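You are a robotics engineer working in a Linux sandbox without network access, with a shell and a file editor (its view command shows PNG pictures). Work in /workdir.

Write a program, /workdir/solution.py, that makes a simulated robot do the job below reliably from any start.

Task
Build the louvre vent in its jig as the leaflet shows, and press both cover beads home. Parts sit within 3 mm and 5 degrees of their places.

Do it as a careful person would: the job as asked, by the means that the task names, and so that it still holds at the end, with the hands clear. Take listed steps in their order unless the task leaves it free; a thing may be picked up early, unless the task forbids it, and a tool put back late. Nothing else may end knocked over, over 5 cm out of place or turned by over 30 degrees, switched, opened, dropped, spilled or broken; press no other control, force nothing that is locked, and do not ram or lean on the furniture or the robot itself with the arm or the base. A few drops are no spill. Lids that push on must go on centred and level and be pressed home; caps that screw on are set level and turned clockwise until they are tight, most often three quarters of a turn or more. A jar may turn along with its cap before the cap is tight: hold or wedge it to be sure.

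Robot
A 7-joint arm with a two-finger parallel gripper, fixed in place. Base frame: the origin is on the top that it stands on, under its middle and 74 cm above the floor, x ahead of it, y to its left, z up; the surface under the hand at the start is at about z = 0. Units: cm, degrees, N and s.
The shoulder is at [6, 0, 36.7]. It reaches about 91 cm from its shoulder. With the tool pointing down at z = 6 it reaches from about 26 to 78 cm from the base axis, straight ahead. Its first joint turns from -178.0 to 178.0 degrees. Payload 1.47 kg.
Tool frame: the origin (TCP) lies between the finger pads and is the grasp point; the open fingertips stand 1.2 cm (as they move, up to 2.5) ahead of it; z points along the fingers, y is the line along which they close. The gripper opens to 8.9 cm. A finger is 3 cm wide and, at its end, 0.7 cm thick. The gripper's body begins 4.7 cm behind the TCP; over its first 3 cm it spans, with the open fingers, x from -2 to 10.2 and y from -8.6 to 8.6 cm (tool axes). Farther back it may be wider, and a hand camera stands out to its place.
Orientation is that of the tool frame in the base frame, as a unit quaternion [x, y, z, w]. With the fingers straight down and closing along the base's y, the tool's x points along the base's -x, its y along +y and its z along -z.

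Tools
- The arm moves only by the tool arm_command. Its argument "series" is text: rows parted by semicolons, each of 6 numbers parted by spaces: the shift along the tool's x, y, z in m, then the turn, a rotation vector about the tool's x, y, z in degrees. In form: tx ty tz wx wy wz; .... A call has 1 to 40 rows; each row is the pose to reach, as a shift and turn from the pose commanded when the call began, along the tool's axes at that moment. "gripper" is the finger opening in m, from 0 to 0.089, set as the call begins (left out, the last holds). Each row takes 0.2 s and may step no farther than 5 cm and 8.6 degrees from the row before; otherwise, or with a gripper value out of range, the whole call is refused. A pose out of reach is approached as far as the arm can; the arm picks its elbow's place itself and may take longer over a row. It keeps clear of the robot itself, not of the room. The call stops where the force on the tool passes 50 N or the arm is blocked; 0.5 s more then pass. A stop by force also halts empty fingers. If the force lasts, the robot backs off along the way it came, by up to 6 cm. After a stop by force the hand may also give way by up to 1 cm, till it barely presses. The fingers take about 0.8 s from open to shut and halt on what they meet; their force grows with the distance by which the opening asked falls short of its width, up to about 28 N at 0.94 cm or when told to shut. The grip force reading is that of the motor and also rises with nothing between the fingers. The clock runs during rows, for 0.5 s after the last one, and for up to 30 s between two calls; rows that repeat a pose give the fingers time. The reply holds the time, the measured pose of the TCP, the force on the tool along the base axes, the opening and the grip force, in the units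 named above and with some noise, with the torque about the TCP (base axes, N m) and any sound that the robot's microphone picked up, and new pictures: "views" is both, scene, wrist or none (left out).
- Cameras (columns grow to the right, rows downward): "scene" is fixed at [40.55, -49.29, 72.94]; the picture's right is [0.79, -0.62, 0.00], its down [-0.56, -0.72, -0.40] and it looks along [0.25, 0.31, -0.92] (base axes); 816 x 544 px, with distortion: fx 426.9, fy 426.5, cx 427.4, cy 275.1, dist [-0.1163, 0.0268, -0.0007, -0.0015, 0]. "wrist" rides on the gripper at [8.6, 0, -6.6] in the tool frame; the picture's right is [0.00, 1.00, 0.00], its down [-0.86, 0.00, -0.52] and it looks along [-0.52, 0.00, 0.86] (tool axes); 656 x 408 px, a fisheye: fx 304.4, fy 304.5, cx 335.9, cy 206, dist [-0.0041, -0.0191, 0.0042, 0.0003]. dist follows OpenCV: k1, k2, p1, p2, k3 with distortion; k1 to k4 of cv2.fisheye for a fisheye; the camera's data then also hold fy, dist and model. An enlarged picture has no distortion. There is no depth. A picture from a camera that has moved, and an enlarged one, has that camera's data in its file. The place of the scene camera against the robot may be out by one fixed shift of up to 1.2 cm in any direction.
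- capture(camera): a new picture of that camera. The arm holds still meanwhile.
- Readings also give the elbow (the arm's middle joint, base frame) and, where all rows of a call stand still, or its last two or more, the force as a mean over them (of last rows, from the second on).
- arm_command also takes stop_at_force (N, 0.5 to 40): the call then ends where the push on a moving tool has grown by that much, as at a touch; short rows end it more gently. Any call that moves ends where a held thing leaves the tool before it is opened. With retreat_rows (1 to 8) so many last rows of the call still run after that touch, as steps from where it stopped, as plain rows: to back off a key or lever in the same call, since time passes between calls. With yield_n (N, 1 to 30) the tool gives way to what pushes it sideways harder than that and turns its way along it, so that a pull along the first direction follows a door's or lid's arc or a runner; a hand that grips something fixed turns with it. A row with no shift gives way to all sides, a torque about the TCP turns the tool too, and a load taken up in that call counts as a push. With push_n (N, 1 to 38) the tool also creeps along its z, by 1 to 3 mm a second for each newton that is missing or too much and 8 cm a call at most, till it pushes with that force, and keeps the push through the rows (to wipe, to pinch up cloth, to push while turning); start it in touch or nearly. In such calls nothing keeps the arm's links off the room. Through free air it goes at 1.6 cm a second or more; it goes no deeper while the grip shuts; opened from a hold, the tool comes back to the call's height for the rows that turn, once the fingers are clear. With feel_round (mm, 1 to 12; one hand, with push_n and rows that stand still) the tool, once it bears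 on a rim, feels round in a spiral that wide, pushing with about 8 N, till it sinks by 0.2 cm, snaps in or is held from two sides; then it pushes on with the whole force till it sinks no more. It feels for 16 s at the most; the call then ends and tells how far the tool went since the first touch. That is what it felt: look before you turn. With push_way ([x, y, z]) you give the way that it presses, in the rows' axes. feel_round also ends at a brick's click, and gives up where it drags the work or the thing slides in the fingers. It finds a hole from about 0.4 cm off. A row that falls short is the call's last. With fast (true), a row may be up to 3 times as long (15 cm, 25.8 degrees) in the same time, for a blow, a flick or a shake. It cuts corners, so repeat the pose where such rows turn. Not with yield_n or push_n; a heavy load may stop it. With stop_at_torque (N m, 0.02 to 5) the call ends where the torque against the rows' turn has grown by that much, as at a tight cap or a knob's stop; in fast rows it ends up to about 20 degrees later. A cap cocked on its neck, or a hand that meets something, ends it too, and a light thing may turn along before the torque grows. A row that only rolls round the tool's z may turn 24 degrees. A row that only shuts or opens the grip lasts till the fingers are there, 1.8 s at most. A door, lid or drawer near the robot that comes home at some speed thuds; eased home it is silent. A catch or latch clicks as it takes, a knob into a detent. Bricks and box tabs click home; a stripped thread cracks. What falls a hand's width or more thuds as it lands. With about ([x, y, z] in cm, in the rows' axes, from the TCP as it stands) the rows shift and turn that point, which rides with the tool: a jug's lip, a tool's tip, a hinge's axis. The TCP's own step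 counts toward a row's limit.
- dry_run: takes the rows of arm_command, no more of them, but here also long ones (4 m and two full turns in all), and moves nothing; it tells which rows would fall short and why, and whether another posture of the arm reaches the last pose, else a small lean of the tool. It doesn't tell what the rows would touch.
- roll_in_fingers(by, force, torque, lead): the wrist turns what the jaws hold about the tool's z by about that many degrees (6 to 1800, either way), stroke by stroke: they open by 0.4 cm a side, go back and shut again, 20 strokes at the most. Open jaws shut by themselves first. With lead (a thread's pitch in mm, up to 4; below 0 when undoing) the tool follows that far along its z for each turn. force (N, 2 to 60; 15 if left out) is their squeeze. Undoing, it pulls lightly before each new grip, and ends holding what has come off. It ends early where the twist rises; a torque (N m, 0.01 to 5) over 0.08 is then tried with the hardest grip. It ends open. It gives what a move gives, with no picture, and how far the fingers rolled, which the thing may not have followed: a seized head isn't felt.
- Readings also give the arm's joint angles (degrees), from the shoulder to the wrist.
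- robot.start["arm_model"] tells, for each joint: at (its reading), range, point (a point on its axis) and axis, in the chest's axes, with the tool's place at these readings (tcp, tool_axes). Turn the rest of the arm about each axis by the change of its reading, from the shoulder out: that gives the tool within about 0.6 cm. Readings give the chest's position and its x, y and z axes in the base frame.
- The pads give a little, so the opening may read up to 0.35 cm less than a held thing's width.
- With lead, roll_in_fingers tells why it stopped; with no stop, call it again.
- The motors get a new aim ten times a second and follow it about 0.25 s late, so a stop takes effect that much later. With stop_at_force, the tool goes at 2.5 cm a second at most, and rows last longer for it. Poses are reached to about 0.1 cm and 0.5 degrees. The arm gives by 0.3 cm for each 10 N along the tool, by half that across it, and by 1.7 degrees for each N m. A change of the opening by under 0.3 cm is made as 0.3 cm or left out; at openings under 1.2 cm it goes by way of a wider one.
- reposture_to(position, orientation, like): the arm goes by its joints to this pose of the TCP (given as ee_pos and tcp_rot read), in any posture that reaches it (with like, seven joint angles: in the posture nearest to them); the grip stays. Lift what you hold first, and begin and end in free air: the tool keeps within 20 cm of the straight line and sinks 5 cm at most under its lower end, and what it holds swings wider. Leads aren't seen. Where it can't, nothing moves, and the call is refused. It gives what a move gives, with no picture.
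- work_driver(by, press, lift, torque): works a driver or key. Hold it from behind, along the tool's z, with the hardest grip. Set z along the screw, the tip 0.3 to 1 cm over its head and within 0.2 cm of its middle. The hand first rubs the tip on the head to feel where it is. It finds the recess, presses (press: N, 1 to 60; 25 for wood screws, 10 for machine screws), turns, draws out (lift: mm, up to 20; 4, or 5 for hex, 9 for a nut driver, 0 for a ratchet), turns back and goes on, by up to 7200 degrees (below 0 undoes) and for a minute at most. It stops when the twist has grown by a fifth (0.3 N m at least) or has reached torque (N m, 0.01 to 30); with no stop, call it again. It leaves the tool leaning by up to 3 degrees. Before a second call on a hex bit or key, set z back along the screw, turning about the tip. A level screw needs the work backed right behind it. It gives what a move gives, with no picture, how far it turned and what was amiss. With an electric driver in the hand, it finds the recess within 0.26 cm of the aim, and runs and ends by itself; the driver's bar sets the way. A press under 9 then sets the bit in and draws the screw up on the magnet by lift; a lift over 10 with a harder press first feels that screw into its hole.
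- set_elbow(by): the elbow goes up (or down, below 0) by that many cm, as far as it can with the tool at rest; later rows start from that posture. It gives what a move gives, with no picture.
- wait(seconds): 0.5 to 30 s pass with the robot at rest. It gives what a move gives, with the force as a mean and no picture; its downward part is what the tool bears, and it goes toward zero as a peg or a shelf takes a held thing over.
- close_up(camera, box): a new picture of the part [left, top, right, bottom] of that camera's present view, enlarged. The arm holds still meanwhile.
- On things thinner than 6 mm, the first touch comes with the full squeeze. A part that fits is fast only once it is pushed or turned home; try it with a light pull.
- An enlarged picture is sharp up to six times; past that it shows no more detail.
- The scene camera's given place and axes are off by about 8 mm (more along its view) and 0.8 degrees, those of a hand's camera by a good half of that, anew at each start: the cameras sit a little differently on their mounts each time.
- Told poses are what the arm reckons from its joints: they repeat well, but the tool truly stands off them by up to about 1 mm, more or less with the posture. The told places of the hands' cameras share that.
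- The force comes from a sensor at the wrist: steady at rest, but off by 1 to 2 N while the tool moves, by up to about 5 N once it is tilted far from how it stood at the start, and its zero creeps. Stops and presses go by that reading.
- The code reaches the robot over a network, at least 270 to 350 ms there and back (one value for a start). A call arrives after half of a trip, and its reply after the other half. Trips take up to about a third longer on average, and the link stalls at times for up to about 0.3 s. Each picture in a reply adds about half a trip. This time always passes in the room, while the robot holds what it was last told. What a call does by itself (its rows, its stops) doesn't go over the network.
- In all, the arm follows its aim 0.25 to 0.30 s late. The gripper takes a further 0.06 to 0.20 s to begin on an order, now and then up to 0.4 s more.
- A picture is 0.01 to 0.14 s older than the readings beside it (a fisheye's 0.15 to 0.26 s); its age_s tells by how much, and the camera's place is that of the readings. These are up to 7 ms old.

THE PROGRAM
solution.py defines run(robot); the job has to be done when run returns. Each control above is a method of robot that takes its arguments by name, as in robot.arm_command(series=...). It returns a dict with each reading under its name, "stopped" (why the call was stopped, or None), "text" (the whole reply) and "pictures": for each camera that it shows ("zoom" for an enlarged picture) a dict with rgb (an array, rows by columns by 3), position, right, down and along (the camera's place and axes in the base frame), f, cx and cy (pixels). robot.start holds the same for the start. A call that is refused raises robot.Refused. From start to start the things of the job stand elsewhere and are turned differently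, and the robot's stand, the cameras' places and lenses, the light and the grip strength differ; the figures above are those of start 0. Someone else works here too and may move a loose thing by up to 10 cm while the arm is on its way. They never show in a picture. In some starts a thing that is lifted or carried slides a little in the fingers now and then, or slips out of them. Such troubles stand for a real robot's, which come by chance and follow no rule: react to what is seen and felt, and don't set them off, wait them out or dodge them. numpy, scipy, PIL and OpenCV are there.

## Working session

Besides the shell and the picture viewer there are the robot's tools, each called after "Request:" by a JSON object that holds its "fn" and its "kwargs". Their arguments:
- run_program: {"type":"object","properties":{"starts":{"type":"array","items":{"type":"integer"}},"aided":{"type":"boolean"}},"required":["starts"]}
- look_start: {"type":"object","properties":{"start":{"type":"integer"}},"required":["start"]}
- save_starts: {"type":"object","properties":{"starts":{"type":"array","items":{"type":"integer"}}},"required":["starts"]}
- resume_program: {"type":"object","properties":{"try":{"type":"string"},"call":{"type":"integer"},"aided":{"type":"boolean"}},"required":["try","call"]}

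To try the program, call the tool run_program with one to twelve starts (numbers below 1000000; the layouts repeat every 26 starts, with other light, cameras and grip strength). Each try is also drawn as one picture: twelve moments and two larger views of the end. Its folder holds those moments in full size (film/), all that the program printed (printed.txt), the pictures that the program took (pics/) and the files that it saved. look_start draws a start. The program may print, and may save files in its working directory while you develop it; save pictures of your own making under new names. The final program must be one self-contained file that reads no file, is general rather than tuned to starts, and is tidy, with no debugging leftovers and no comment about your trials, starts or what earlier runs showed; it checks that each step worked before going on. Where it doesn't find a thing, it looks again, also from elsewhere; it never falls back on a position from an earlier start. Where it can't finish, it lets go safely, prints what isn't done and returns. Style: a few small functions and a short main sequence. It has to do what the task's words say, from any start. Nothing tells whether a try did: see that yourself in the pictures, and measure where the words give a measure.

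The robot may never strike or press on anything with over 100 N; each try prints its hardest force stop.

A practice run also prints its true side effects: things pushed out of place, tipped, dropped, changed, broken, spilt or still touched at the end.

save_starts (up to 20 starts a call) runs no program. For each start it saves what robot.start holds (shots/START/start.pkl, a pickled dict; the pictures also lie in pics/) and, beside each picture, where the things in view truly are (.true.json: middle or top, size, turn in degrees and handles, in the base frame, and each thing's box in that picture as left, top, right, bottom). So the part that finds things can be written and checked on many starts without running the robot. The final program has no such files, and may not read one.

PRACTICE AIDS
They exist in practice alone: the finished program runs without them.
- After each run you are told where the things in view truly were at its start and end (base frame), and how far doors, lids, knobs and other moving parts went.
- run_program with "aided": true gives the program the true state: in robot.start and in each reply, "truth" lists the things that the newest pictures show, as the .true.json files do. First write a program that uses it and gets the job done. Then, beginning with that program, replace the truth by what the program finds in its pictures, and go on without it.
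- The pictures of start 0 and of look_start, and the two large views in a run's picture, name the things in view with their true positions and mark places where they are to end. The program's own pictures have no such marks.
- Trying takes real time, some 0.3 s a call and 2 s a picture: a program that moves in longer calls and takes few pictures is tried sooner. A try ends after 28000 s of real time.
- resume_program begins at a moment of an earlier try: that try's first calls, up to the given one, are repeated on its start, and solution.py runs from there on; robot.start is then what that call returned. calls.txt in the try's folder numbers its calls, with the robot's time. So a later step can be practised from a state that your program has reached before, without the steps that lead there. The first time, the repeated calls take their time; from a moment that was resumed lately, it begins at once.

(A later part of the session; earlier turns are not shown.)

```bash
cd /workdir && cat src/20_arm.py
```

```text
# ---------------------------------------------------------------- the robot's shape

DOWN = turn(x=180)
SHOULDER = np.array([6.0, 0.0])
GIVE = 0.03  # cm for each newton along the tool
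POLE = box(-12.5, -6.5, 14.5, 20.5, 10, 100)
STAND = [box(-13.6, 13.6, -12.8, 21.8, 7, 10), box(-8, 8, -8, 8, 0, 7),
         box(-1, 12.5, -6.5, 6.5, 10, 28), box(-2, 14, -8, 8, 28, 44), POLE,
         *[(turn(z=angle), np.array([12, 4, 2])) for angle in range(0, 180, 36)]]
BENCH = box(-150, 150, -150, 150, -20, 0)
BODY = [box(-2.2, 2.2, -5.3, 5.3, -9, -4.7), box(-3.8, 3.8, -5.3, 5.3, -16, -9),
        box(-4.5, 4.5, -4.5, 4.5, -29, -16), box(-6.5, -2, -2, 2, -12, -6),
        box(7, 11, -2.3, 2.3, -10, -5.6), box(3, 8, -0.7, 0.7, -13.5, -9)]


def fingertip(opening):
    """How far the fingertips stand ahead of the TCP."""
    return np.sqrt(36 - ((opening - 1.5) / 2) ** 2) - 3.53


def finger_boxes(opening):
    tip, pad = fingertip(opening), opening / 2
    steps = [(1.5, 0, 0.7, 1.8, 0), (1.5, 0, 1.3, 3.7, 1.8), (1.6, 0, 2.3, 5.2, 3.7),
             (1.6, 0, 3.4, 6.2, 5.2), (1.2, 0, 4.9, 8.5, 6.2)]
    return [box(-x, x, s * (pad + a), s * min(pad + b, 8.6), tip - back, tip - front)
            for x, a, b, back, front in steps for s in (-1, 1)]


def hand_boxes(opening):
    return finger_boxes(opening) + BODY


@cache
def hand_skin(opening):
    return np.vstack([skin(finger_boxes(opening), 0.8), skin(BODY, 1.6)])


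# ---------------------------------------------------------------- kinematics

class Kinematics:
    """The arm's joints, for many postures at once."""

    def __init__(self, start):
        model, chest = start["arm_model"], np.array(start["chest position"])
        self.zero, self.range = np.array(model["at"]), np.array(model["range"])
        self.points, axes = np.array(model["point"]) + chest, np.array(model["axis"])
        self.axes = axes / norm(axes, axis=1, keepdims=True)
        self.tool = shift(*(model["tcp"] + chest))
        self.tool[:3, :3] = Rotation.from_matrix(np.transpose(model["tool_axes"])).as_matrix()

    def forward(self, postures):
        """The tool's poses, and a point on and the direction of each joint's axis."""
        poses = np.tile(np.eye(4), (len(postures), 1, 1))
        points, axes = [], []
        for point, axis, angles in zip(self.points, self.axes, (postures - self.zero).T):
            points.append(poses[:, :3, :3] @ point + poses[:, :3, 3])
            axes.append(poses[:, :3, :3] @ axis)
            joint = np.tile(np.eye(4), (len(postures), 1, 1))
            joint[:, :3, :3] = Rotation.from_rotvec(np.outer(np.radians(angles), axis)).as_matrix()
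            joint[:, :3, 3] = point - joint[:, :3, :3] @ point
            poses = poses @ joint
        return poses @ self.tool, np.stack(points, 1), np.stack(axes, 1)

    def solve(self, goals, postures, rounds=40):
        """Postures near the given ones that reach the goals, and how awkward each is."""
        low, high = self.range[:, 0] + 4, self.range[:, 1] - 4
        postures = np.clip(postures, low, high)
        for _ in range(rounds):
            poses, points, axes = self.forward(postures)
            twist = Rotation.from_matrix(goals[:, :3, :3] @ poses[:, :3, :3].transpose(0, 2, 1))
            error = np.hstack([goals[:, :3, 3] - poses[:, :3, 3], 20 * twist.as_rotvec()])
            rates = np.concatenate([np.cross(axes, poses[:, None, :3, 3] - points), 20 * axes], 2)
            ease = np.clip(np.minimum(postures - low, high - postures) / 15, 0.05, 1)
            ease[:, 2] *= 0.3
            eased = rates * ease[..., None]
            step = eased @ np.linalg.solve(rates.transpose(0, 2, 1) @ eased + 0.5 * np.eye(6),
                                           error[..., None])
            step = np.degrees(step[..., 0])
            step *= np.minimum(1, 15 / (abs(step).max(1, keepdims=True) + 1e-9))
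            postures = np.clip(postures + step, low, high)
        return postures, np.where(abs(error).max(1) < 0.05, self.awkwardness(postures), np.inf)

    def awkwardness(self, postures):
        """Grows near a joint's limit, a stretched or a folded elbow, or a straight wrist."""
        room = np.minimum(postures - self.range[:, 0], self.range[:, 1] - postures)
        return (np.clip(1 - room / 14, 0, 1).sum(1) * 3 + abs(postures[:, 2]) / 60
                + abs(postures[:, 4]) / 120 + np.clip((55 - postures[:, 3]) / 10, 0, 4)
                + np.clip((postures[:, 3] - 152) / 4, 0, 4) + np.clip(1 - abs(postures[:, 5]) / 14, 0, 1))

    def postures(self, goals):
        """For each goal a few elbow-up postures with their awkwardness, the handiest first."""
        goals, seeds = np.array(goals), []
        for goal in goals:
            wrist = goal[:2, 3] - 24 * goal[:2, 2] - SHOULDER
            bearing = np.degrees(np.arctan2(wrist[1], wrist[0]))
            for twist in (0, -100, 100):
                roll = (bearing - heading(goal) - twist + 180) % 360 - 180
                seeds.append([bearing, 10, 0, 130, twist, 40, roll])
        postures, cost = self.solve(np.repeat(goals, 3, 0), np.array(seeds))
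        order = cost.reshape(-1, 3).argsort(1) + 3 * np.arange(len(goals))[:, None]
        return postures[order], cost[order]

    def follow(self, posture, goals):
        """The postures along a way of the tool, or None where the arm cannot follow it."""
        postures = [posture]
        for goal in goals:
            found, cost = self.solve(goal[None], postures[-1][None], 15)
            if not np.isfinite(cost[0]):
                return None
            postures.append(found[0])
        return np.array(postures)


# ---------------------------------------------------------------- moving the arm

LEVERS = np.radians([55, 55, 40, 45, 25, 30, 14])  # about how far the hand goes for a degree of each joint
SCATTER = np.array([20, 20, 0, 20, 15, 25, 50])  # how far off the direct way a detour is sought
FOLDED = np.array([180, 180, 180, 150, 180, 110, 180])  # up to here the arm stays clear of itself


def between(a, b, spacing):
    """Postures on the straight way from one to another."""
    return np.linspace(a, b, 2 + int(norm((b - a) * LEVERS) / spacing))


class Arm:
    """The robot's controls, in terms of poses in the base frame."""

    def __init__(self, robot):
        self.robot, self.kinematics = robot, Kinematics(robot.start)
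        self.load, self.snaps, self.balked, self.random = [], 0, False, np.random.default_rng(0)
        self.note(robot.start)
        self.aim = self.tcp

    def note(self, reply):
        self.tcp = shift(*reply["ee_pos"])
        self.tcp[:3, :3] = Rotation.from_quat(reply["tcp_rot"]).as_matrix()
        self.joints, self.opening = np.array(reply["joint angles"]), reply["gripper_width"]
        self.stopped = reply["stopped"] or reply.get("out of reach, approached as far as the arm can")
        self.snaps += "snap" in reply["text"].partition("heard:")[2]

    def rows(self, poses, **options):
        """Passes through the poses, one in each row; tells whether it got to the last."""
        for first in range(0, len(poses), 40):
            some = poses[first:first + 40]
            rows = [difference(self.aim, pose) / [100, 100, 100, 1, 1, 1] for pose in some]
            series = "; ".join(" ".join(f"{v:.6f}" for v in row) for row in rows)
            self.note(self.robot.arm_command(series=series, **options))
            if self.stopped:
                self.aim = min(path([self.aim] + some, 0.04), key=lambda pose: norm(pose - self.tcp))
                return False
            self.aim = some[-1]
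        return True

    def line(self, goals, spacing=2.0, **options):
        """Goes straight from goal to goal."""
        return self.rows(path([self.aim, *goals], spacing)[1:] + [goals[-1]], **options)

    def move(self, *goals):
        if not self.line(goals):
            raise Trouble(f"the hand was stopped ({self.stopped})")

    def touch(self, goals, force=6, spacing=0.3):
        """Feels its way through the goals; tells how far short of the last the tool has stayed."""
        self.line(goals, spacing, stop_at_force=force)
        return norm(difference(self.tcp, goals[-1])[:3])

    def press(self, force):
        self.rows([self.aim] * 7, push_n=force, push_way=(-UP @ self.aim[:3, :3]).tolist())
        self.aim = shift(z=-GIVE * force) @ self.tcp

    def grip(self, opening):
        self.rows([self.aim] * 3, gripper=min(opening, 8.9) / 100)

    def rest(self):
        self.note(self.robot.wait(seconds=0.5))

    def limb_room(self, postures, boxes):
        """How much room the forearm and the elbow have in each of the postures."""
        joints = self.kinematics.forward(postures)[1]
        forearm = joints[:, 5] + np.linspace(0, 0.8, 5)[:, None, None] * (joints[:, 3] - joints[:, 5])
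        return np.minimum(distances(forearm, boxes, 9).min(0) - 5.5, distances(joints[:, 2], [POLE], 12) - 9)

    def room(self, postures, boxes):
        """How much room the arm, the hand and its load have in each of the postures."""
        hand = skin(hand_boxes(self.opening) + self.load, 2.5)
        points = np.array([apply(pose, hand) for pose in self.kinematics.forward(postures)[0]])
        return np.minimum(distances(points, boxes).min(1), self.limb_room(postures, boxes))

    def ranked(self, goals, penalties):
        """The reachable goals' numbers, each with a posture, the handiest first."""
        postures, costs = self.kinematics.postures(goals)
        costs += abs(postures - self.joints).max(2) / 200 + np.array(penalties)[:, None]
        for k, seed in zip(*np.unravel_index(np.argsort(costs, None), costs.shape)):
            if np.isfinite(costs[k, seed]):
                yield k, postures[k, seed]

    def swings_freely(self, a, b, boxes):
        """Whether the arm keeps its distance between two postures; near a tight one it may keep less."""
        room = self.room(between(a, b, 2), boxes)
        growth = 0.2 * np.arange(len(room)) - 0.5
        needed = np.minimum(room[0] + growth, room[-1] + growth[::-1])
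        return (room >= np.clip(needed, min(0.5, room[0], room[-1]), 2)).all()

    def route(self, posture, boxes):
        """A chain of free swings to a posture.

        Where one is not enough, or the robot has balked at the last way, trees of them grow from both ends.
        """
        if not self.balked and self.swings_freely(self.joints, posture, boxes):
            return [self.joints, posture]
        trees, (low, high) = ([[self.joints]], [[posture]]), self.kinematics.range.T
        for scale in np.linspace(0.3, 2, 1000):
            stop = self.joints + self.random.uniform() * (posture - self.joints)
            stop = np.clip(stop + scale * self.random.normal(0, SCATTER), low + 10, np.minimum(high - 10, FOLDED))
            if self.room(stop[None], boxes) > 2.5:
                chains = [min(tree, key=lambda chain: norm((chain[-1] - stop) * LEVERS)) for tree in trees]
                linked = [self.swings_freely(chain[-1], stop, boxes) for chain in chains]
                if all(linked):
                    chain = chains[0] + [stop] + chains[1][::-1]
                    return chain if self.balked else self.shortened(chain, boxes)
                for tree, chain in compress(zip(trees, chains), linked):
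                    tree.append(chain + [stop])
        raise Trouble("there is no free way for the hand")

    def shortened(self, chain, boxes):
        if len(chain) < 3:
            return chain
        skip = next((k for k in range(len(chain) - 1, 1, -1) if self.swings_freely(chain[0], chain[k], boxes)), 1)
        return chain[:1] + self.shortened(chain[skip:], boxes)

    def travel(self, goal, posture, boxes):
        """Swings the tool through free air to a goal, in the given posture."""
        route = self.route(posture, boxes)
        stops = [stop for a, b in zip(route, route[1:]) for stop in between(a, b, 55)[1:]]
        for pose, stop in zip([*self.kinematics.forward(np.array(stops))[0][:-1], goal], stops):
            self.swing(pose, stop)
        self.rest()

    def swing(self, goal, posture):
        """Goes to a goal by the joints or, if the robot refuses that, along the same way by rows."""
        quaternion = Rotation.from_matrix(goal[:3, :3]).as_quat()
        try:
            self.note(self.robot.reposture_to(position=goal[:3, 3].tolist(), like=posture.tolist(),
                                              orientation=quaternion.tolist()))
            self.aim, self.balked = self.tcp if self.stopped else goal, False
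        except self.robot.Refused:
            self.balked = not self.line([*self.kinematics.forward(between(self.joints, posture, 3))[0][1:-1], goal])
        if self.stopped:
            raise Trouble(f"the arm was stopped on its way ({self.stopped})")
```

```bash
cd /workdir && cat src/50_plan.py
```

```text
# ---------------------------------------------------------------- where the parts belong

class Place:
    """A part's place in the vent, and the parts that hold it there.

    `way` lists the part's offsets from the place on its way in: just above it, in the mouth,
    and on down. `aside` leads from the first of these to a spot where both are in sight.
    `play` is about how far the part may be off and still go in.
    """

    def __init__(self, pose, mates, way, aside, play=0.12):
        self.pose, self.mates, self.way, self.aside, self.play = pose, mates, way, aside, play

    def entry(self):
        return [shift(*self.aside) @ self.pose @ self.way[0]] + [self.pose @ step for step in self.way]


def hand_of(side):
    return 1 if side.shape is SIDES[1] else -1


def spanning(sides, x, z):
    """The frame midway between the near and the far side, at (x, z) of theirs."""
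    near, far = (apply(side.pose, [x, 0, z]) for side in sides)
    return shift(*(near + far) / 2) @ turn(z=heading(sides[0].pose))


def side_place(jig, side):
    """A side goes in with its left end first, and is led down along the jig's two walls."""
    hand, tilt = hand_of(side), shift(z=-4) @ turn(y=-2) @ shift(z=4)
    way = [shift(0.35, 0.3 * hand, 1.9) @ tilt, shift(0.35, 0.3 * hand, 1.05) @ tilt,
           shift(-0.05, 0.3 * hand, 1.05) @ tilt, shift(-0.05, 0.3 * hand, 0.6),
           shift(-0.02, -0.06 * hand, 0.6), shift(-0.02, -0.04 * hand, -0.03)]
    return Place(jig.pose @ shift(-0.04, -7.12 * hand, 4.8), [jig], way, 4.2 * hand * jig.pose[:3, 1])


def end_place(sides, x):
    return Place(spanning(sides, x, 0) @ turn(z=90), sides, [shift(z=z) for z in (4.3, 3.2, 0)], 0.4 * UP, 0.04)


def slat_place(sides, x):
    """Beside the right end there is no room for the fingers, so that slat is let go early."""
    pose = spanning(sides, x, -1.83) @ turn(y=LEAN) @ shift(z=2.1) @ turn(z=90)
    return Place(pose, sides, [shift(z=z) for z in (5, 3.9, 2.8 * (x == SEATS[0]))], 0.4 * UP)


def bead_place(side):
    way = [shift(z=z) for z in (1.05, 0.5, 0.3)]
    return Place(side.pose @ shift(z=1), [side], way, 4.5 * hand_of(side) * side.pose[:3, 1])


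# ---------------------------------------------------------------- planning

# For each kind of part: how deep the fingers may reach down it, and where along it (toward
# the camera) they may take it. The best comes first.
GRIPS = {"side": ((2.4, 1.7), (0, -3, 3, -6, 6)), "end": ((2.4, 1.7), (1, -1, 3.5, -3.5)),
         "slat": ((1.55, 1.1), (1, -1, 3, -3, 4.5, -4.5)), "bead": ((1.1, 0.75), (PEG, 7.5, 0, -PEG, -7.5))}
PITCHES = range(-45, 46, 15)
CARRY_HEIGHT = 9.5


def sine(angle):
    return abs(np.sin(np.radians(angle)))


def chance(arm, part, most=5):
    """The more tries a part has taken, the more chance has a say, so that a bad choice is not repeated."""
    return arm.random.uniform(0, min(most, part.tries / 2))


def upper_face(part):
    """Which of the long faces is up; a bead that leans on its pegs counts as lying on its edge."""
    return max((0, 1, -1, 2), key=lambda k: (part.pose @ face(part.shape, k)[0])[2, 2] + 0.25 * (k % 2))


def symmetries(shape):
    """The turns after which a part fits its place as before."""
    spins = EITHER_WAY[:1 if shape.name == "side" else 2]
    return spins + [spin @ rolled(shape, 180) for spin in spins if shape in (END, SLAT)]


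class Hold:
    """A way to hold a part from one face: the tool's pose in its frame, before (`reach`) and after (`grasp`) shutting."""

    def __init__(self, shape, quarters, flip, depth, along, pitch, lean, spin):
        depths, places = GRIPS[shape.name]
        frame, self.width, height = face(shape, quarters)
        self.penalty = (abs(along - places[0]) / 4 + (pitch / (15 if height < 1.5 else 25)) ** 2
                        + abs(lean) / 8 + 1.5 * (depth < depths[0]))
        self.margin = 0.2 if height > 0.8 else -0.05
        depth -= (1.5 if height < 1.5 else 0.5) * sine(pitch)
        if quarters:
            depth = min(depth + 0.3, height - max(0.08, self.margin + 0.05) - 1.5 * sine(pitch))
        tip = frame @ turn(z=flip) @ shift(along, 0, -depth)
        tool = DOWN @ turn(y=pitch) @ shift(z=-fingertip(self.width))
        in_slot = shape is SLAT and not quarters  # there it tilts till it lies flat on the pads
        pivot = (3.4 - depth) * in_slot
        self.reach = spin @ tip @ shift(z=-pivot) @ turn(x=lean) @ shift(z=pivot) @ tool
        self.grasp = tip @ turn(x=0 if in_slot else lean / 2) @ tool
        self.slack, self.bite = (depth + pivot) * sine(lean), depth + sine(pitch) - self.width / 2 * sine(lean)
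        self.back = apply(turn(y=-pitch), -UP)
        doubt = abs(lean) * (not in_slot) * np.array([0, 0.015, 0.01, 0.35, 0, 0])
        self.doubt, self.axes = doubt, [0, 2, 1, 3, 5, 4] if quarters % 2 else list(range(6))

    def withdrawn(self, tool, distance):
        """The tool's pose drawn back from the face."""
        return tool @ shift(*distance * self.back)


def holds(part, quarters, leans, spins):
    """The holds on a face that get enough of the part, and come neither from below nor lying over."""
    depths, places = GRIPS[part.name]
    places = [along for along in places if not (quarters % 2 and abs(along) == PEG)]
    choices = [Hold(part.shape, quarters, *choice) for choice in product((0, 180), depths, places, PITCHES, leans, spins)]
    return [hold for hold in choices for upward in [part.pose[2] @ hold.reach]
            if hold.bite > 0.25 and abs(upward[1]) < 0.85 and upward[2] < 0.1]


def raised(pose, part):
    """The part's pose lifted to the carrying height."""
    return shift(z=max(0, CARRY_HEIGHT - part.corners(pose)[:, 2].min())) @ pose


def exits(part, boxes):
    """Ways for a part from where it lies to the carrying height.

    It comes free straight up or, if it is wedged, along one of its own axes; then it may have to go out sideways.
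    """
    points = skin(part.shape.boxes, 0.5)

    def room(way):
        return clearance(np.array([apply(pose, points) for pose in path(way, 0.7)]), boxes)

    axes = [axis for axis in (*part.pose[:3, :3].T, *-part.pose[:3, :3].T) if 0.15 < axis[2] < 0.98]
    for first in [2.1 * UP] + [distance * axis for distance in (2.1, 4) for axis in axes]:
        low = shift(*first) @ part.pose
        if room([part.pose, low]) > min(0, room([part.pose])) - 0.15 and room([low]) > 0.3:
            for distance, angle in [(0, 0), *product((3, 6, 9, 13), range(0, 360, 45))]:
                out = shift(*apply(turn(z=heading(low) + angle), [distance, 0, 0])) @ low
                if room([low, out, raised(out, part)]) > 0.3:
                    yield [part.pose, low, out, raised(out, part)]
                    if not distance:
                        break


def free(poses, boxes, opening, margin):
    return all(clearance(apply(pose, hand_skin(round(opening, 1))), boxes) >= margin for pose in poses)


def passable(arm, way, postures, boxes, opening, margin):
    """The arm's posture at the end of a way of the tool, or None if it cannot go that way."""
    if free(path(way), boxes, opening, margin) and free(path(way), STAND[:4], opening, 0.99):
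        for posture in postures:
            followed = arm.kinematics.follow(posture, path(way))
            if followed is not None and arm.limb_room(followed, boxes).min() > 0.5:
                return followed[-1]


class Plan:
    """How to take a part, and the way on which it is put down again.

    `entries` are the ways to choose from, each a list of the part's poses, with a penalty.
    """

    def __init__(self, arm, scene, part, choices, entries):
        self.arm, self.part, self.boxes = arm, part, scene.boxes(part)
        self.exits = list(islice(exits(part, self.boxes), 4))
        if choices and entries and self.exits:
            postures, costs = arm.kinematics.postures([part.pose @ hold.reach for hold in choices])
            costs = costs[:, 0] + [hold.penalty + chance(arm, part, 1.5) for hold in choices]
            if len(entries) == 1:
                costs += arm.kinematics.postures([entries[0][0][-1] @ hold.grasp for hold in choices])[1][:, 0]
            for k in np.argsort(costs)[:np.isfinite(costs).sum()]:
                self.hold = choices[k]
                if self.can_pick(postures[k]) and self.can_place(entries):
                    return
        raise NoWay("there is no way to take it from where it lies")

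    def can_pick(self, postures):
        arm, hold, tool = self.arm, self.hold, self.part.pose @ self.hold.reach
        if clearance(apply(inv(hold.grasp), skin(self.part.shape.boxes, 1)), BODY) < 0.6:
            return False
        for gap in (0.7, 0.35):
            self.opening, way = hold.width + 2 * (gap + hold.slack), [tool, hold.withdrawn(tool, 8)]
            self.pick_posture = passable(arm, way, postures, self.boxes, self.opening, hold.margin)
            for way in self.exits if self.pick_posture is not None else []:
                self.exit = [pose @ hold.reach for pose in way]
                if passable(arm, self.exit, [self.pick_posture], self.boxes, hold.width, hold.margin) is not None:
                    return True
        return False

    def can_place(self, entries):
        arm, grasp, opening = self.arm, self.hold.grasp, self.hold.width + 0.7
        entries = [(entry, penalty) for entry, penalty in entries if free([entry[-1] @ grasp], self.boxes, opening, 0)]
        if entries:
            postures, costs = arm.kinematics.postures([entry[-1] @ grasp for entry, _ in entries])
            costs = costs[:, 0] + [penalty + chance(arm, self.part) for _, penalty in entries]
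            for k in np.argsort(costs)[:np.isfinite(costs).sum()]:
                self.entry = [raised(entries[k][0][0], self.part), *entries[k][0]]
                way = [pose @ grasp for pose in self.entry[::-1]]
                way.insert(0, self.hold.withdrawn(way[0], 8))
                self.place_posture = passable(arm, way, postures[k], self.boxes, opening, 0)
                if self.place_posture is not None:
                    return True
        return False


def plan_to_place(arm, scene, part, place):
    """A plan that takes a part by its top straight to its place."""
    leans = (0, -7, 7, -13, 13) if part.shape is SLAT else (0,)
    choices = [] if part.shape is BEAD and upper_face(part) else holds(part, 0, leans, symmetries(part.shape))
    return Plan(arm, scene, part, choices, [(place.entry(), 0)])


def perches(scene, part, length, width):
    """Where a part may be put down for a new grip: frames under the middle of a free patch of this size.

    A slat goes in the rack. A bead needs room for its pegs: it goes on the vent's ends, on its sides or on the rests.
    """
    patch = skin([box(-length / 2, length / 2, -width / 2, width / 2, 0.2, 14)], 1)
    if part.shape is SLAT:
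        patch, play = skin([box(-length / 2, length / 2, -1, 1, 1.4, 14)], 0.5), (12.4 - length) / 2
        frames = [scene.jig @ slot @ shift(along) for slot in SLOTS for along in ((-play, 0, play) if play > 0 else (0,))]
    elif part.shape is BEAD:
        slope = 4 * any(bead.state == "built in" for bead in scene.named("bead"))
        frames = [shift(-0.3, across, 4.8) for across in (-2.5, 0, 2.5)]
        frames += [shift(at, 8.2, 4.8) @ turn(x=-slope) @ shift(y=across - 8.2) @ turn(z=90)
                   for at in (-8.8, *SEATS - 0.3) for across in (-4.3, 0, 4.3)]
        frames += [shift(at, 5, 1.1) @ turn(z=90) for at in (-38.5, -36.5, -34.5)]
        frames = [scene.jig @ frame for frame in frames if norm((scene.jig @ frame)[:2, 3] - SHOULDER) < 60]
    else:
        frames = [shift(*SHOULDER) @ turn(z=bearing) @ shift(reach) @ turn(z=yaw) for bearing, reach, yaw
                  in product(range(-100, 101, 10), (30, 38, 46, 54), range(0, 180, 90 if length > width else 45))]
        frames = [frame for frame in frames if scene.on_bench(apply(frame, patch), 3).all()]
    boxes = scene.boxes(part)
    return [frame @ spin for frame in frames if clearance(apply(frame, patch), boxes) > 0 for spin in EITHER_WAY]


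def descent(pose, penalty, scene):
    return [shift(z=1.6) @ pose, pose], penalty + norm(pose[:2, 3] - scene.jig[:2, 3]) / 40


def plan_to_perch(arm, scene, part):
    """A plan that puts a part down upright within easy reach; a bead that has rolled over, a quarter turn nearer to that.

    It may be let go leaning on an edge, so little that it settles on the face beside it.
    """
    bead = part.shape is BEAD
    up, entries = upper_face(part) * bead, []
    frames = perches(scene, part, *part.shape.size[:2] + ((0, 1.8) if bead else (2, 7)))
    for quarters in (1, -1) if up == 2 else (0,):
        frame, width, depth = face(part.shape, quarters)
        tipping = np.degrees(np.arctan2(width, depth))
        for perch, share in product(frames, (-0.75, -0.55, 0.55, 0.75) if up else (0,)):
            edge = np.copysign(width / 2, share)
            pose = perch @ shift(y=-edge) @ turn(x=share * tipping) @ shift(0, edge, depth) @ inv(frame)
            entries.append(descent(pose, abs(share) * 3, scene))
    return Plan(arm, scene, part, holds(part, up, range(-24, 25, 8), symmetries(part.shape)[::2]), entries)


def plan_to_stand(arm, scene, part):
    """A plan that stands a fallen part on its end, with its top face turned where the hand can take it."""
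    (length, _, height), patch = part.shape.size, 4 if part.shape is SLAT else 14
    frames = sorted(perches(scene, part, patch, patch), key=lambda frame: norm(frame[:2, 3] - scene.jig[:2, 3]))[:300]
    if not frames or part.shape is BEAD:
        raise NoWay("it cannot be stood on its end")
    regrip, costs = shift(z=length / 2 + 3.5) @ turn(y=60) @ DOWN @ turn(z=180), 0
    for back in (0, 10):
        postures, cost = arm.kinematics.postures([frame @ shift(back) @ regrip for frame in frames])
        costs += np.minimum(cost[:, 0], 5) + 5 * (arm.room(postures[:, 0], scene.boxes(part)) < 1.5)
    entries = [descent(frames[k] @ shift(z=length / 2) @ turn(y=90) @ spin @ shift(z=height / 2), costs[k], scene)
               for k in np.argsort(costs)[:100] for spin in EITHER_WAY]
    return Plan(arm, scene, part, holds(part, upper_face(part), (0, -10, 10), EITHER_WAY[:1]), entries)


def slides(scene, part):
    """Shifts of a part on the level, each with a penalty: the best are free and lead to a roomy, handy spot."""
    points, boxes = skin(part.boxes(), 1) + 0.25 * UP, scene.boxes(part)
    around = part.middle() + skin([box(-7, 7, -7, 7, 0.3, 12)], 2)
    tight, by_card = min(0, clearance(points, boxes)) - 0.1, min(0.5, clearance(points, scene.card) - 0.05)
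    for distance, angle in product((4, 8, 13), range(0, 360, 30)):
        way = apply(turn(z=heading(part.pose) + angle), [distance, 0, 0])
        swept = points + np.linspace(0, 1, 2 * distance)[:, None, None] * way
        if clearance(swept, scene.card) >= by_card and scene.on_bench(part.middle() + way, 10):
            blocked = distances(swept, boxes).min(1) < tight
            crowded = (distances(around + way, boxes) < 0).mean() + (distances(swept[-1] + UP, boxes) < 1).mean()
            remote = abs(norm((part.middle() + way)[:2] - SHOULDER) - 42)
            yield shift(*way), 30 * np.maximum.accumulate(blocked).mean() + 20 * crowded + remote / 4


def plan_to_drag(arm, scene, part):
    """How to drag a part that cannot be gripped: the tool's pose with the fingertips on it, a posture and the shift."""
    top, boxes = part.pose @ face(part.shape, upper_face(part))[0], scene.boxes(part)
    goals, penalties = [], []
    for along, yaw, pitch in product((-0.38, -0.2, 0, 0.2, 0.38), range(0, 360, 30), range(-60, 61, 15)):
        spot = shift(*apply(top, [along * part.shape.size[0], 0, 0])) @ turn(z=yaw)
        goals.append(spot @ DOWN @ turn(y=pitch) @ shift(1.5 * np.sign(pitch), 0, -fingertip(0)))
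        penalties.append((pitch / 30) ** 2 + 2 * abs(along) + chance(arm, part))
    choices = sorted(slides(scene, part), key=lambda choice: choice[1] + chance(arm, part))[:6]
    for k, posture in arm.ranked(goals, penalties):
        for slide, _ in choices:
            way = [goals[k] @ shift(z=-7), goals[k], slide @ goals[k], slide @ goals[k] @ shift(z=-7)]
            start = passable(arm, way[::-1], [posture], boxes, 0, 0.1)
            if start is not None:
                return goals[k], start, slide
    raise NoWay("there is no way to take it from where it lies")
```

```bash
cd /workdir && cat src/60_work.py src/70_main.py
```

```text
# ---------------------------------------------------------------- handling the parts

IN_HAND = np.array([0.12, 0.08, 0.08, 0.15, 0.4, 0.25])
SLIDING = np.array([0.4, 0.08, 0.4, 0.2, 3, 0.25])
IN_PLACE = np.array([0.12, 0.12, 0.12, 0.2, 0.2, 0.2])
DITHER = np.array([(0, 0), (0, 0), (1, 0), (-1, 0), (0, 1), (0, -1), (1.5, 0.5), (-1.5, -0.5), (0, 2), (0, -2)])


class Fitter:
    """Takes parts and puts them in their places. `held` is the part's pose in the hand, while there is one."""

    def __init__(self, arm, scene):
        self.arm, self.scene = arm, scene
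        self.plan = self.held = None

    def build_in(self, parts, place_for):
        """Brings one of the parts to its place. After a mishap it looks for the part and begins anew."""
        snaps = self.arm.snaps
        for _ in range(20):
            part = min((part for part in parts if part.state != "built in"),
                       key=lambda part: part.dead_ends + part.tries // 6)
            try:
                self.let_go()
                if part.state == "loose":
                    self.scene.locate(part)
                self.bring(part, place_for(part))
            except Trouble as trouble:
                print(f"Mishap with a part ({part.name}): {trouble}.")
                part.state = "built in" if part.shape is BEAD and self.arm.snaps > snaps else "loose"
                part.dead_ends += isinstance(trouble, NoWay)
            if part.state == "built in":
                return
            part.tries += 1
        raise Trouble(f"a part ({part.name}) could not be put in its place")

    def bring(self, part, place):
        """Puts a part in its place or, if it cannot be taken for that, down for a better grip."""
        try:
            plan = plan_to_place(self.arm, self.scene, part, place)
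        except NoWay:
            return self.regrip(part)
        snaps = self.arm.snaps
        self.pick(plan)
        self.insert(place)
        self.settle(part, place)
        if part.shape is BEAD:
            self.press_home(part, snaps)
        part.state = "built in"

    def regrip(self, part):
        """Gets a part into a better position: upright, or else on its end, or at least to where there is room."""
        for planner in (plan_to_perch, plan_to_stand):
            with suppress(NoWay):
                self.pick(planner(self.arm, self.scene, part))
                self.put_down()
                part.state = "parked" if planner is plan_to_stand and part.shape is not SLAT else "loose"
                return
        self.drag(part)

    def drag(self, part):
        arm, (goal, posture, slide) = self.arm, plan_to_drag(self.arm, self.scene, part)
        arm.grip(0)
        arm.travel(goal @ shift(z=-7), posture, self.scene.boxes())
        arm.touch([shift(z=0.6) @ goal, shift(z=-0.4) @ goal], 4)
        start = shift(z=-GIVE * 7) @ arm.aim
        arm.move(start)
        arm.touch([slide @ start], 12, 0.5)
        part.pose, part.state = arm.aim @ inv(start) @ part.pose, "loose"
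        arm.line([shift(z=1) @ arm.aim, arm.aim @ shift(z=-7)])

    def pick(self, plan):
        arm, scene, part, hold = self.arm, self.scene, plan.part, plan.hold
        arm.grip(plan.opening)
        arm.travel(hold.withdrawn(part.pose @ hold.reach, 8), plan.pick_posture, scene.boxes())
        scene.confirm(part)
        goal, self.plan = part.pose @ hold.reach, plan
        if arm.touch([hold.withdrawn(goal, 4), goal], spacing=0.5) > 0.3:
            arm.move(hold.withdrawn(arm.aim, 5))
            raise Trouble("the fingers met something on their way down")
        arm.grip(0)
        self.held = inv(hold.grasp)
        if not -0.45 < arm.opening - hold.width < 0.15 + hold.slack:
            self.release()
            raise Trouble("the fingers did not close on it")
        arm.load = moved(self.held, part.shape.boxes)
        plan.exit = [shift(*(goal - plan.exit[0])[:3, 3]) @ pose for pose in plan.exit]
        if arm.touch([plan.exit[1]], 15, 0.5) > 0.5 and self.holding():
            arm.touch([goal])
            self.release()
            raise Trouble("it does not come free")
        arm.move(*plan.exit[2:])

    def holding(self):
        return self.held is not None and self.arm.opening > self.plan.hold.width - 0.45

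    def check_grip(self):
        self.arm.rest()
        if not self.holding():
            raise Trouble("it has slipped out of the fingers")

    def carry(self):
        """Takes the held part to the beginning of its way down."""
        arm, plan = self.arm, self.plan
        self.check_grip()
        arm.travel(plan.entry[0] @ plan.hold.grasp, plan.place_posture, self.scene.boxes(plan.part))
        self.check_grip()

    def measure_held(self, views):
        """Finds how the part sits in the fingers, in which it may have slid."""
        shape, hold, guess = self.plan.part.shape, self.plan.hold, self.arm.tcp @ self.held
        firm = fit(views, shape, guess, (IN_HAND + hold.doubt)[hold.axes])
        slid = refit(views, shape, guess, (SLIDING + hold.doubt)[hold.axes], self.scene.bench)
        pose, share = slid if slid[1] > firm[1] + 0.06 else firm
        if share < 0.5:
            raise Trouble("the picture does not show it clearly in the fingers")
        self.held = inv(self.arm.tcp) @ pose

    def release(self):
        arm, plan = self.arm, self.plan
        plan.part.pose, arm.load, self.held = arm.tcp @ self.held, [], None
        arm.grip(max(arm.opening, plan.hold.width + plan.hold.slack) + 0.7)
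        arm.line([plan.hold.withdrawn(arm.aim, 8)])

    def put_down(self):
        """Sets the held part on the perch of its plan."""
        arm = self.arm
        self.carry()
        self.measure_held([self.scene.look()])
        for miss in (0, 0.22, -0.22, 0.45, -0.45):
            above, down = (pose @ shift(y=miss) @ inv(self.held) for pose in self.plan.entry[1:])
            arm.touch([shift(z=0.5) @ above, above], spacing=0.5)
            short = arm.touch([shift(z=-0.6) @ down], 5 if self.plan.part.shape is SLAT else 3, 0.12)
            self.check_grip()
            if short < 1.2:
                return self.release()
            arm.move(above)
        raise Trouble("it cannot be put down")

    def let_go(self):
        """Puts back what the hand holds, or else sets it down on the spot, and raises the hand."""
        arm, plan = self.arm, self.plan
        arm.rest()
        if self.holding():
            try:
                arm.move(shift(z=max(0, plan.entry[0][2, 3] - (arm.aim @ self.held)[2, 3])) @ arm.aim)
                arm.travel(plan.exit[-1], plan.pick_posture, self.scene.boxes(plan.part))
                arm.touch(plan.exit[-2::-1])
            except Trouble:
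                arm.touch([shift(z=-plan.part.corners(arm.aim @ self.held)[:, 2].min()) @ arm.aim])
            self.release()
        elif self.held is not None:
            pose = arm.tcp @ self.held
            plan.part.pose = shift(*pose[:2, 3], plan.part.shape.size[2]) @ turn(z=heading(pose))
            arm.load, self.held = [], None
        if arm.aim[2, 3] < 14:
            arm.touch([shift(z=14.5 - arm.aim[2, 3]) @ arm.aim], spacing=0.5)

    def seat_seen(self, views, part, place, boxes):
        """The place as the views show it, from the parts that make it."""
        others = [b for other in self.scene.parts if other not in (part, *place.mates) for b in other.boxes()]
        return fit(views, joined(place.mates, place.pose), place.pose, IN_PLACE, others + boxes)

    def sight(self, place):
        """Looks at the held part and at its place from one spot; gives the place as seen."""
        arm, scene, part = self.arm, self.scene, self.plan.part
        self.check_grip()
        views = [scene.look()]
        if part.shape is END:
            views.append(scene.look(apply(arm.tcp @ self.held, rectangle(6.7, 2, 0))))
        self.measure_held(views)
        seat, share = self.seat_seen(views, part, place, moved(arm.tcp @ self.held, part.shape.boxes))
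        if share < 0.5:
            raise Trouble("the picture does not show its place clearly")
        return seat

    def insert(self, place):
        """Leads the held part into its place and lets it go; where it catches, it takes aim anew."""
        arm = self.arm
        self.carry()
        for miss in DITHER:
            arm.move(place.entry()[0] @ inv(self.held))
            seat = self.sight(place) @ shift(*place.play * miss)
            hover, mouth, *down = (seat @ step @ inv(self.held) for step in place.way)
            arm.move(self.plan.hold.withdrawn(hover, 0.3) @ turn(z=0.7), hover)
            if arm.touch([mouth], 5, 0.15) < 0.3:
                if arm.touch(down, 15, 0.2) < 0.35:
                    self.check_grip()
                    return self.release()
            self.check_grip()
            arm.move(hover)
        raise Trouble("it does not go in")

    def deviation(self, part, place):
        """How far a part that has been let go stands off its place."""
        self.arm.rest()
        views = [self.scene.look(part.corners(place.pose))]
        seat = self.seat_seen(views, part, place, moved(place.pose, part.shape.boxes))[0]
        fits = [fit(views, part.shape, seat @ shift(z=z), IN_PLACE, self.scene.boxes(part))
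                for z in np.arange(0, place.way[-1][2, 3] + 0.7, 0.45)]
        pose, share = max(fits, key=lambda found: found[1])
        off = difference(seat, pose)
        if share < 0.5 or abs(off[:2]).max() > 0.3:
            raise Trouble("it has not stayed in its place")
        return off[2]

    def settle(self, part, place):
        """Checks that a part is down in its place, and pushes it on if it has stopped short."""
        for force in (8, 14, 20, 26):
            proud = self.deviation(part, place)
            part.pose = place.pose
            if proud < (0.4 if part.shape is BEAD else 0.22):
                return
            if part.shape is BEAD:
                break
            self.push_on(place, proud, force)
        raise Trouble("it does not go all the way down")

    def fingertips_over(self, spot, height):
        """Brings the shut fingertips above a spot on a part, or a little along it; gives the tool's pose on it."""
        arm, goals, penalties = self.arm, [], []
        for along, flip, pitch, lean in product((0, -3, 3), (0, 180), PITCHES, (0, -15, 15, -30, 30)):
            tip = spot @ shift(along, 0, 1.5 * sine(pitch) + 0.7 * sine(lean)) @ turn(z=flip)
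            goals.append(tip @ turn(x=lean) @ DOWN @ turn(y=pitch) @ shift(z=-fingertip(0)))
            penalties.append((pitch / 20) ** 2 + abs(lean) / 6 + abs(along) * 1.5)
        arm.grip(0)
        for k, posture in arm.ranked([shift(z=height) @ goal for goal in goals], penalties):
            if arm.room(posture[None], self.scene.boxes()) > 1 and arm.kinematics.follow(posture, [goals[k]]) is not None:
                arm.travel(shift(z=height) @ goals[k], posture, self.scene.boxes())
                return goals[k]
        raise Trouble("the fingertips cannot get there")

    def push_on(self, place, proud, force):
        """Pushes a part that stands proud along its way in, with the fingertips on its top."""
        arm, axis = self.arm, place.pose[:3, 2]
        top = place.pose[:3, 3] + 0.3 * abs(place.pose[2, 1]) * UP
        goal = self.fingertips_over(shift(*top) @ turn(z=heading(place.pose)), proud + 4)
        arm.move(shift(*(proud + 0.3) * axis + 0.3 * UP) @ goal)
        arm.touch([shift(*proud * axis) @ goal, shift(*-0.2 * axis) @ goal], force, 0.15)
        arm.line([shift(z=9) @ arm.aim])
        arm.grip(3)

    def press_home(self, bead, snaps):
        """Presses a bead over both its pegs, harder each round, until it has been heard to snap."""
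        arm = self.arm
        for deeper in (0, 0.15, 0.3):
            for x in (PEG, -PEG):
                goal = self.fingertips_over(bead.pose @ shift(x), 3)
                if not 0.12 < arm.touch([shift(z=-0.3) @ goal], 5) < 0.85:
                    raise Trouble("the fingertips do not feel it in its place")
                arm.press(38)
                if deeper:
                    arm.line([shift(z=-deeper) @ arm.aim], 0.05)
                arm.line([shift(z=3) @ goal])
            if arm.snaps > snaps:
                return
        raise Trouble("it has not snapped home")


# ---------------------------------------------------------------- the job

def build(scene, fitter):
    """The leaflet's steps: the sides, the ends, the slats from right to left, the beads."""
    for _ in range(2):
        fitter.build_in(scene.named("side"), lambda side: side_place(Part(JIG, scene.jig), side))
    sides = sorted(scene.named("side"), key=hand_of, reverse=True)
    for x in (SOCKET, -SOCKET):
        fitter.build_in(scene.named("end"), lambda _: end_place(sides, x))
    for x in SEATS:
        fitter.build_in(scene.named("slat"), lambda _: slat_place(sides, x))
    for bead in scene.named("bead"):
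        scene.locate(bead)
    beads = sorted(scene.named("bead"), key=lambda bead: bead.pose[2, 2])
    for side in sides:
        fitter.build_in(beads, lambda _: bead_place(side))


def run(robot):
    arm = Arm(robot)
    scene = Scene(robot, arm)
    fitter = Fitter(arm, scene)
    try:
        scene.survey()
        build(scene, fitter)
        print("The vent is built and both beads have snapped home.")
    except Trouble as trouble:
        left = ", ".join(part.name for part in scene.parts if part.state != "built in")
        print(f"The vent is not finished: {trouble}. Not built in: {left}.")
    with suppress(Trouble):
        fitter.let_go()
```

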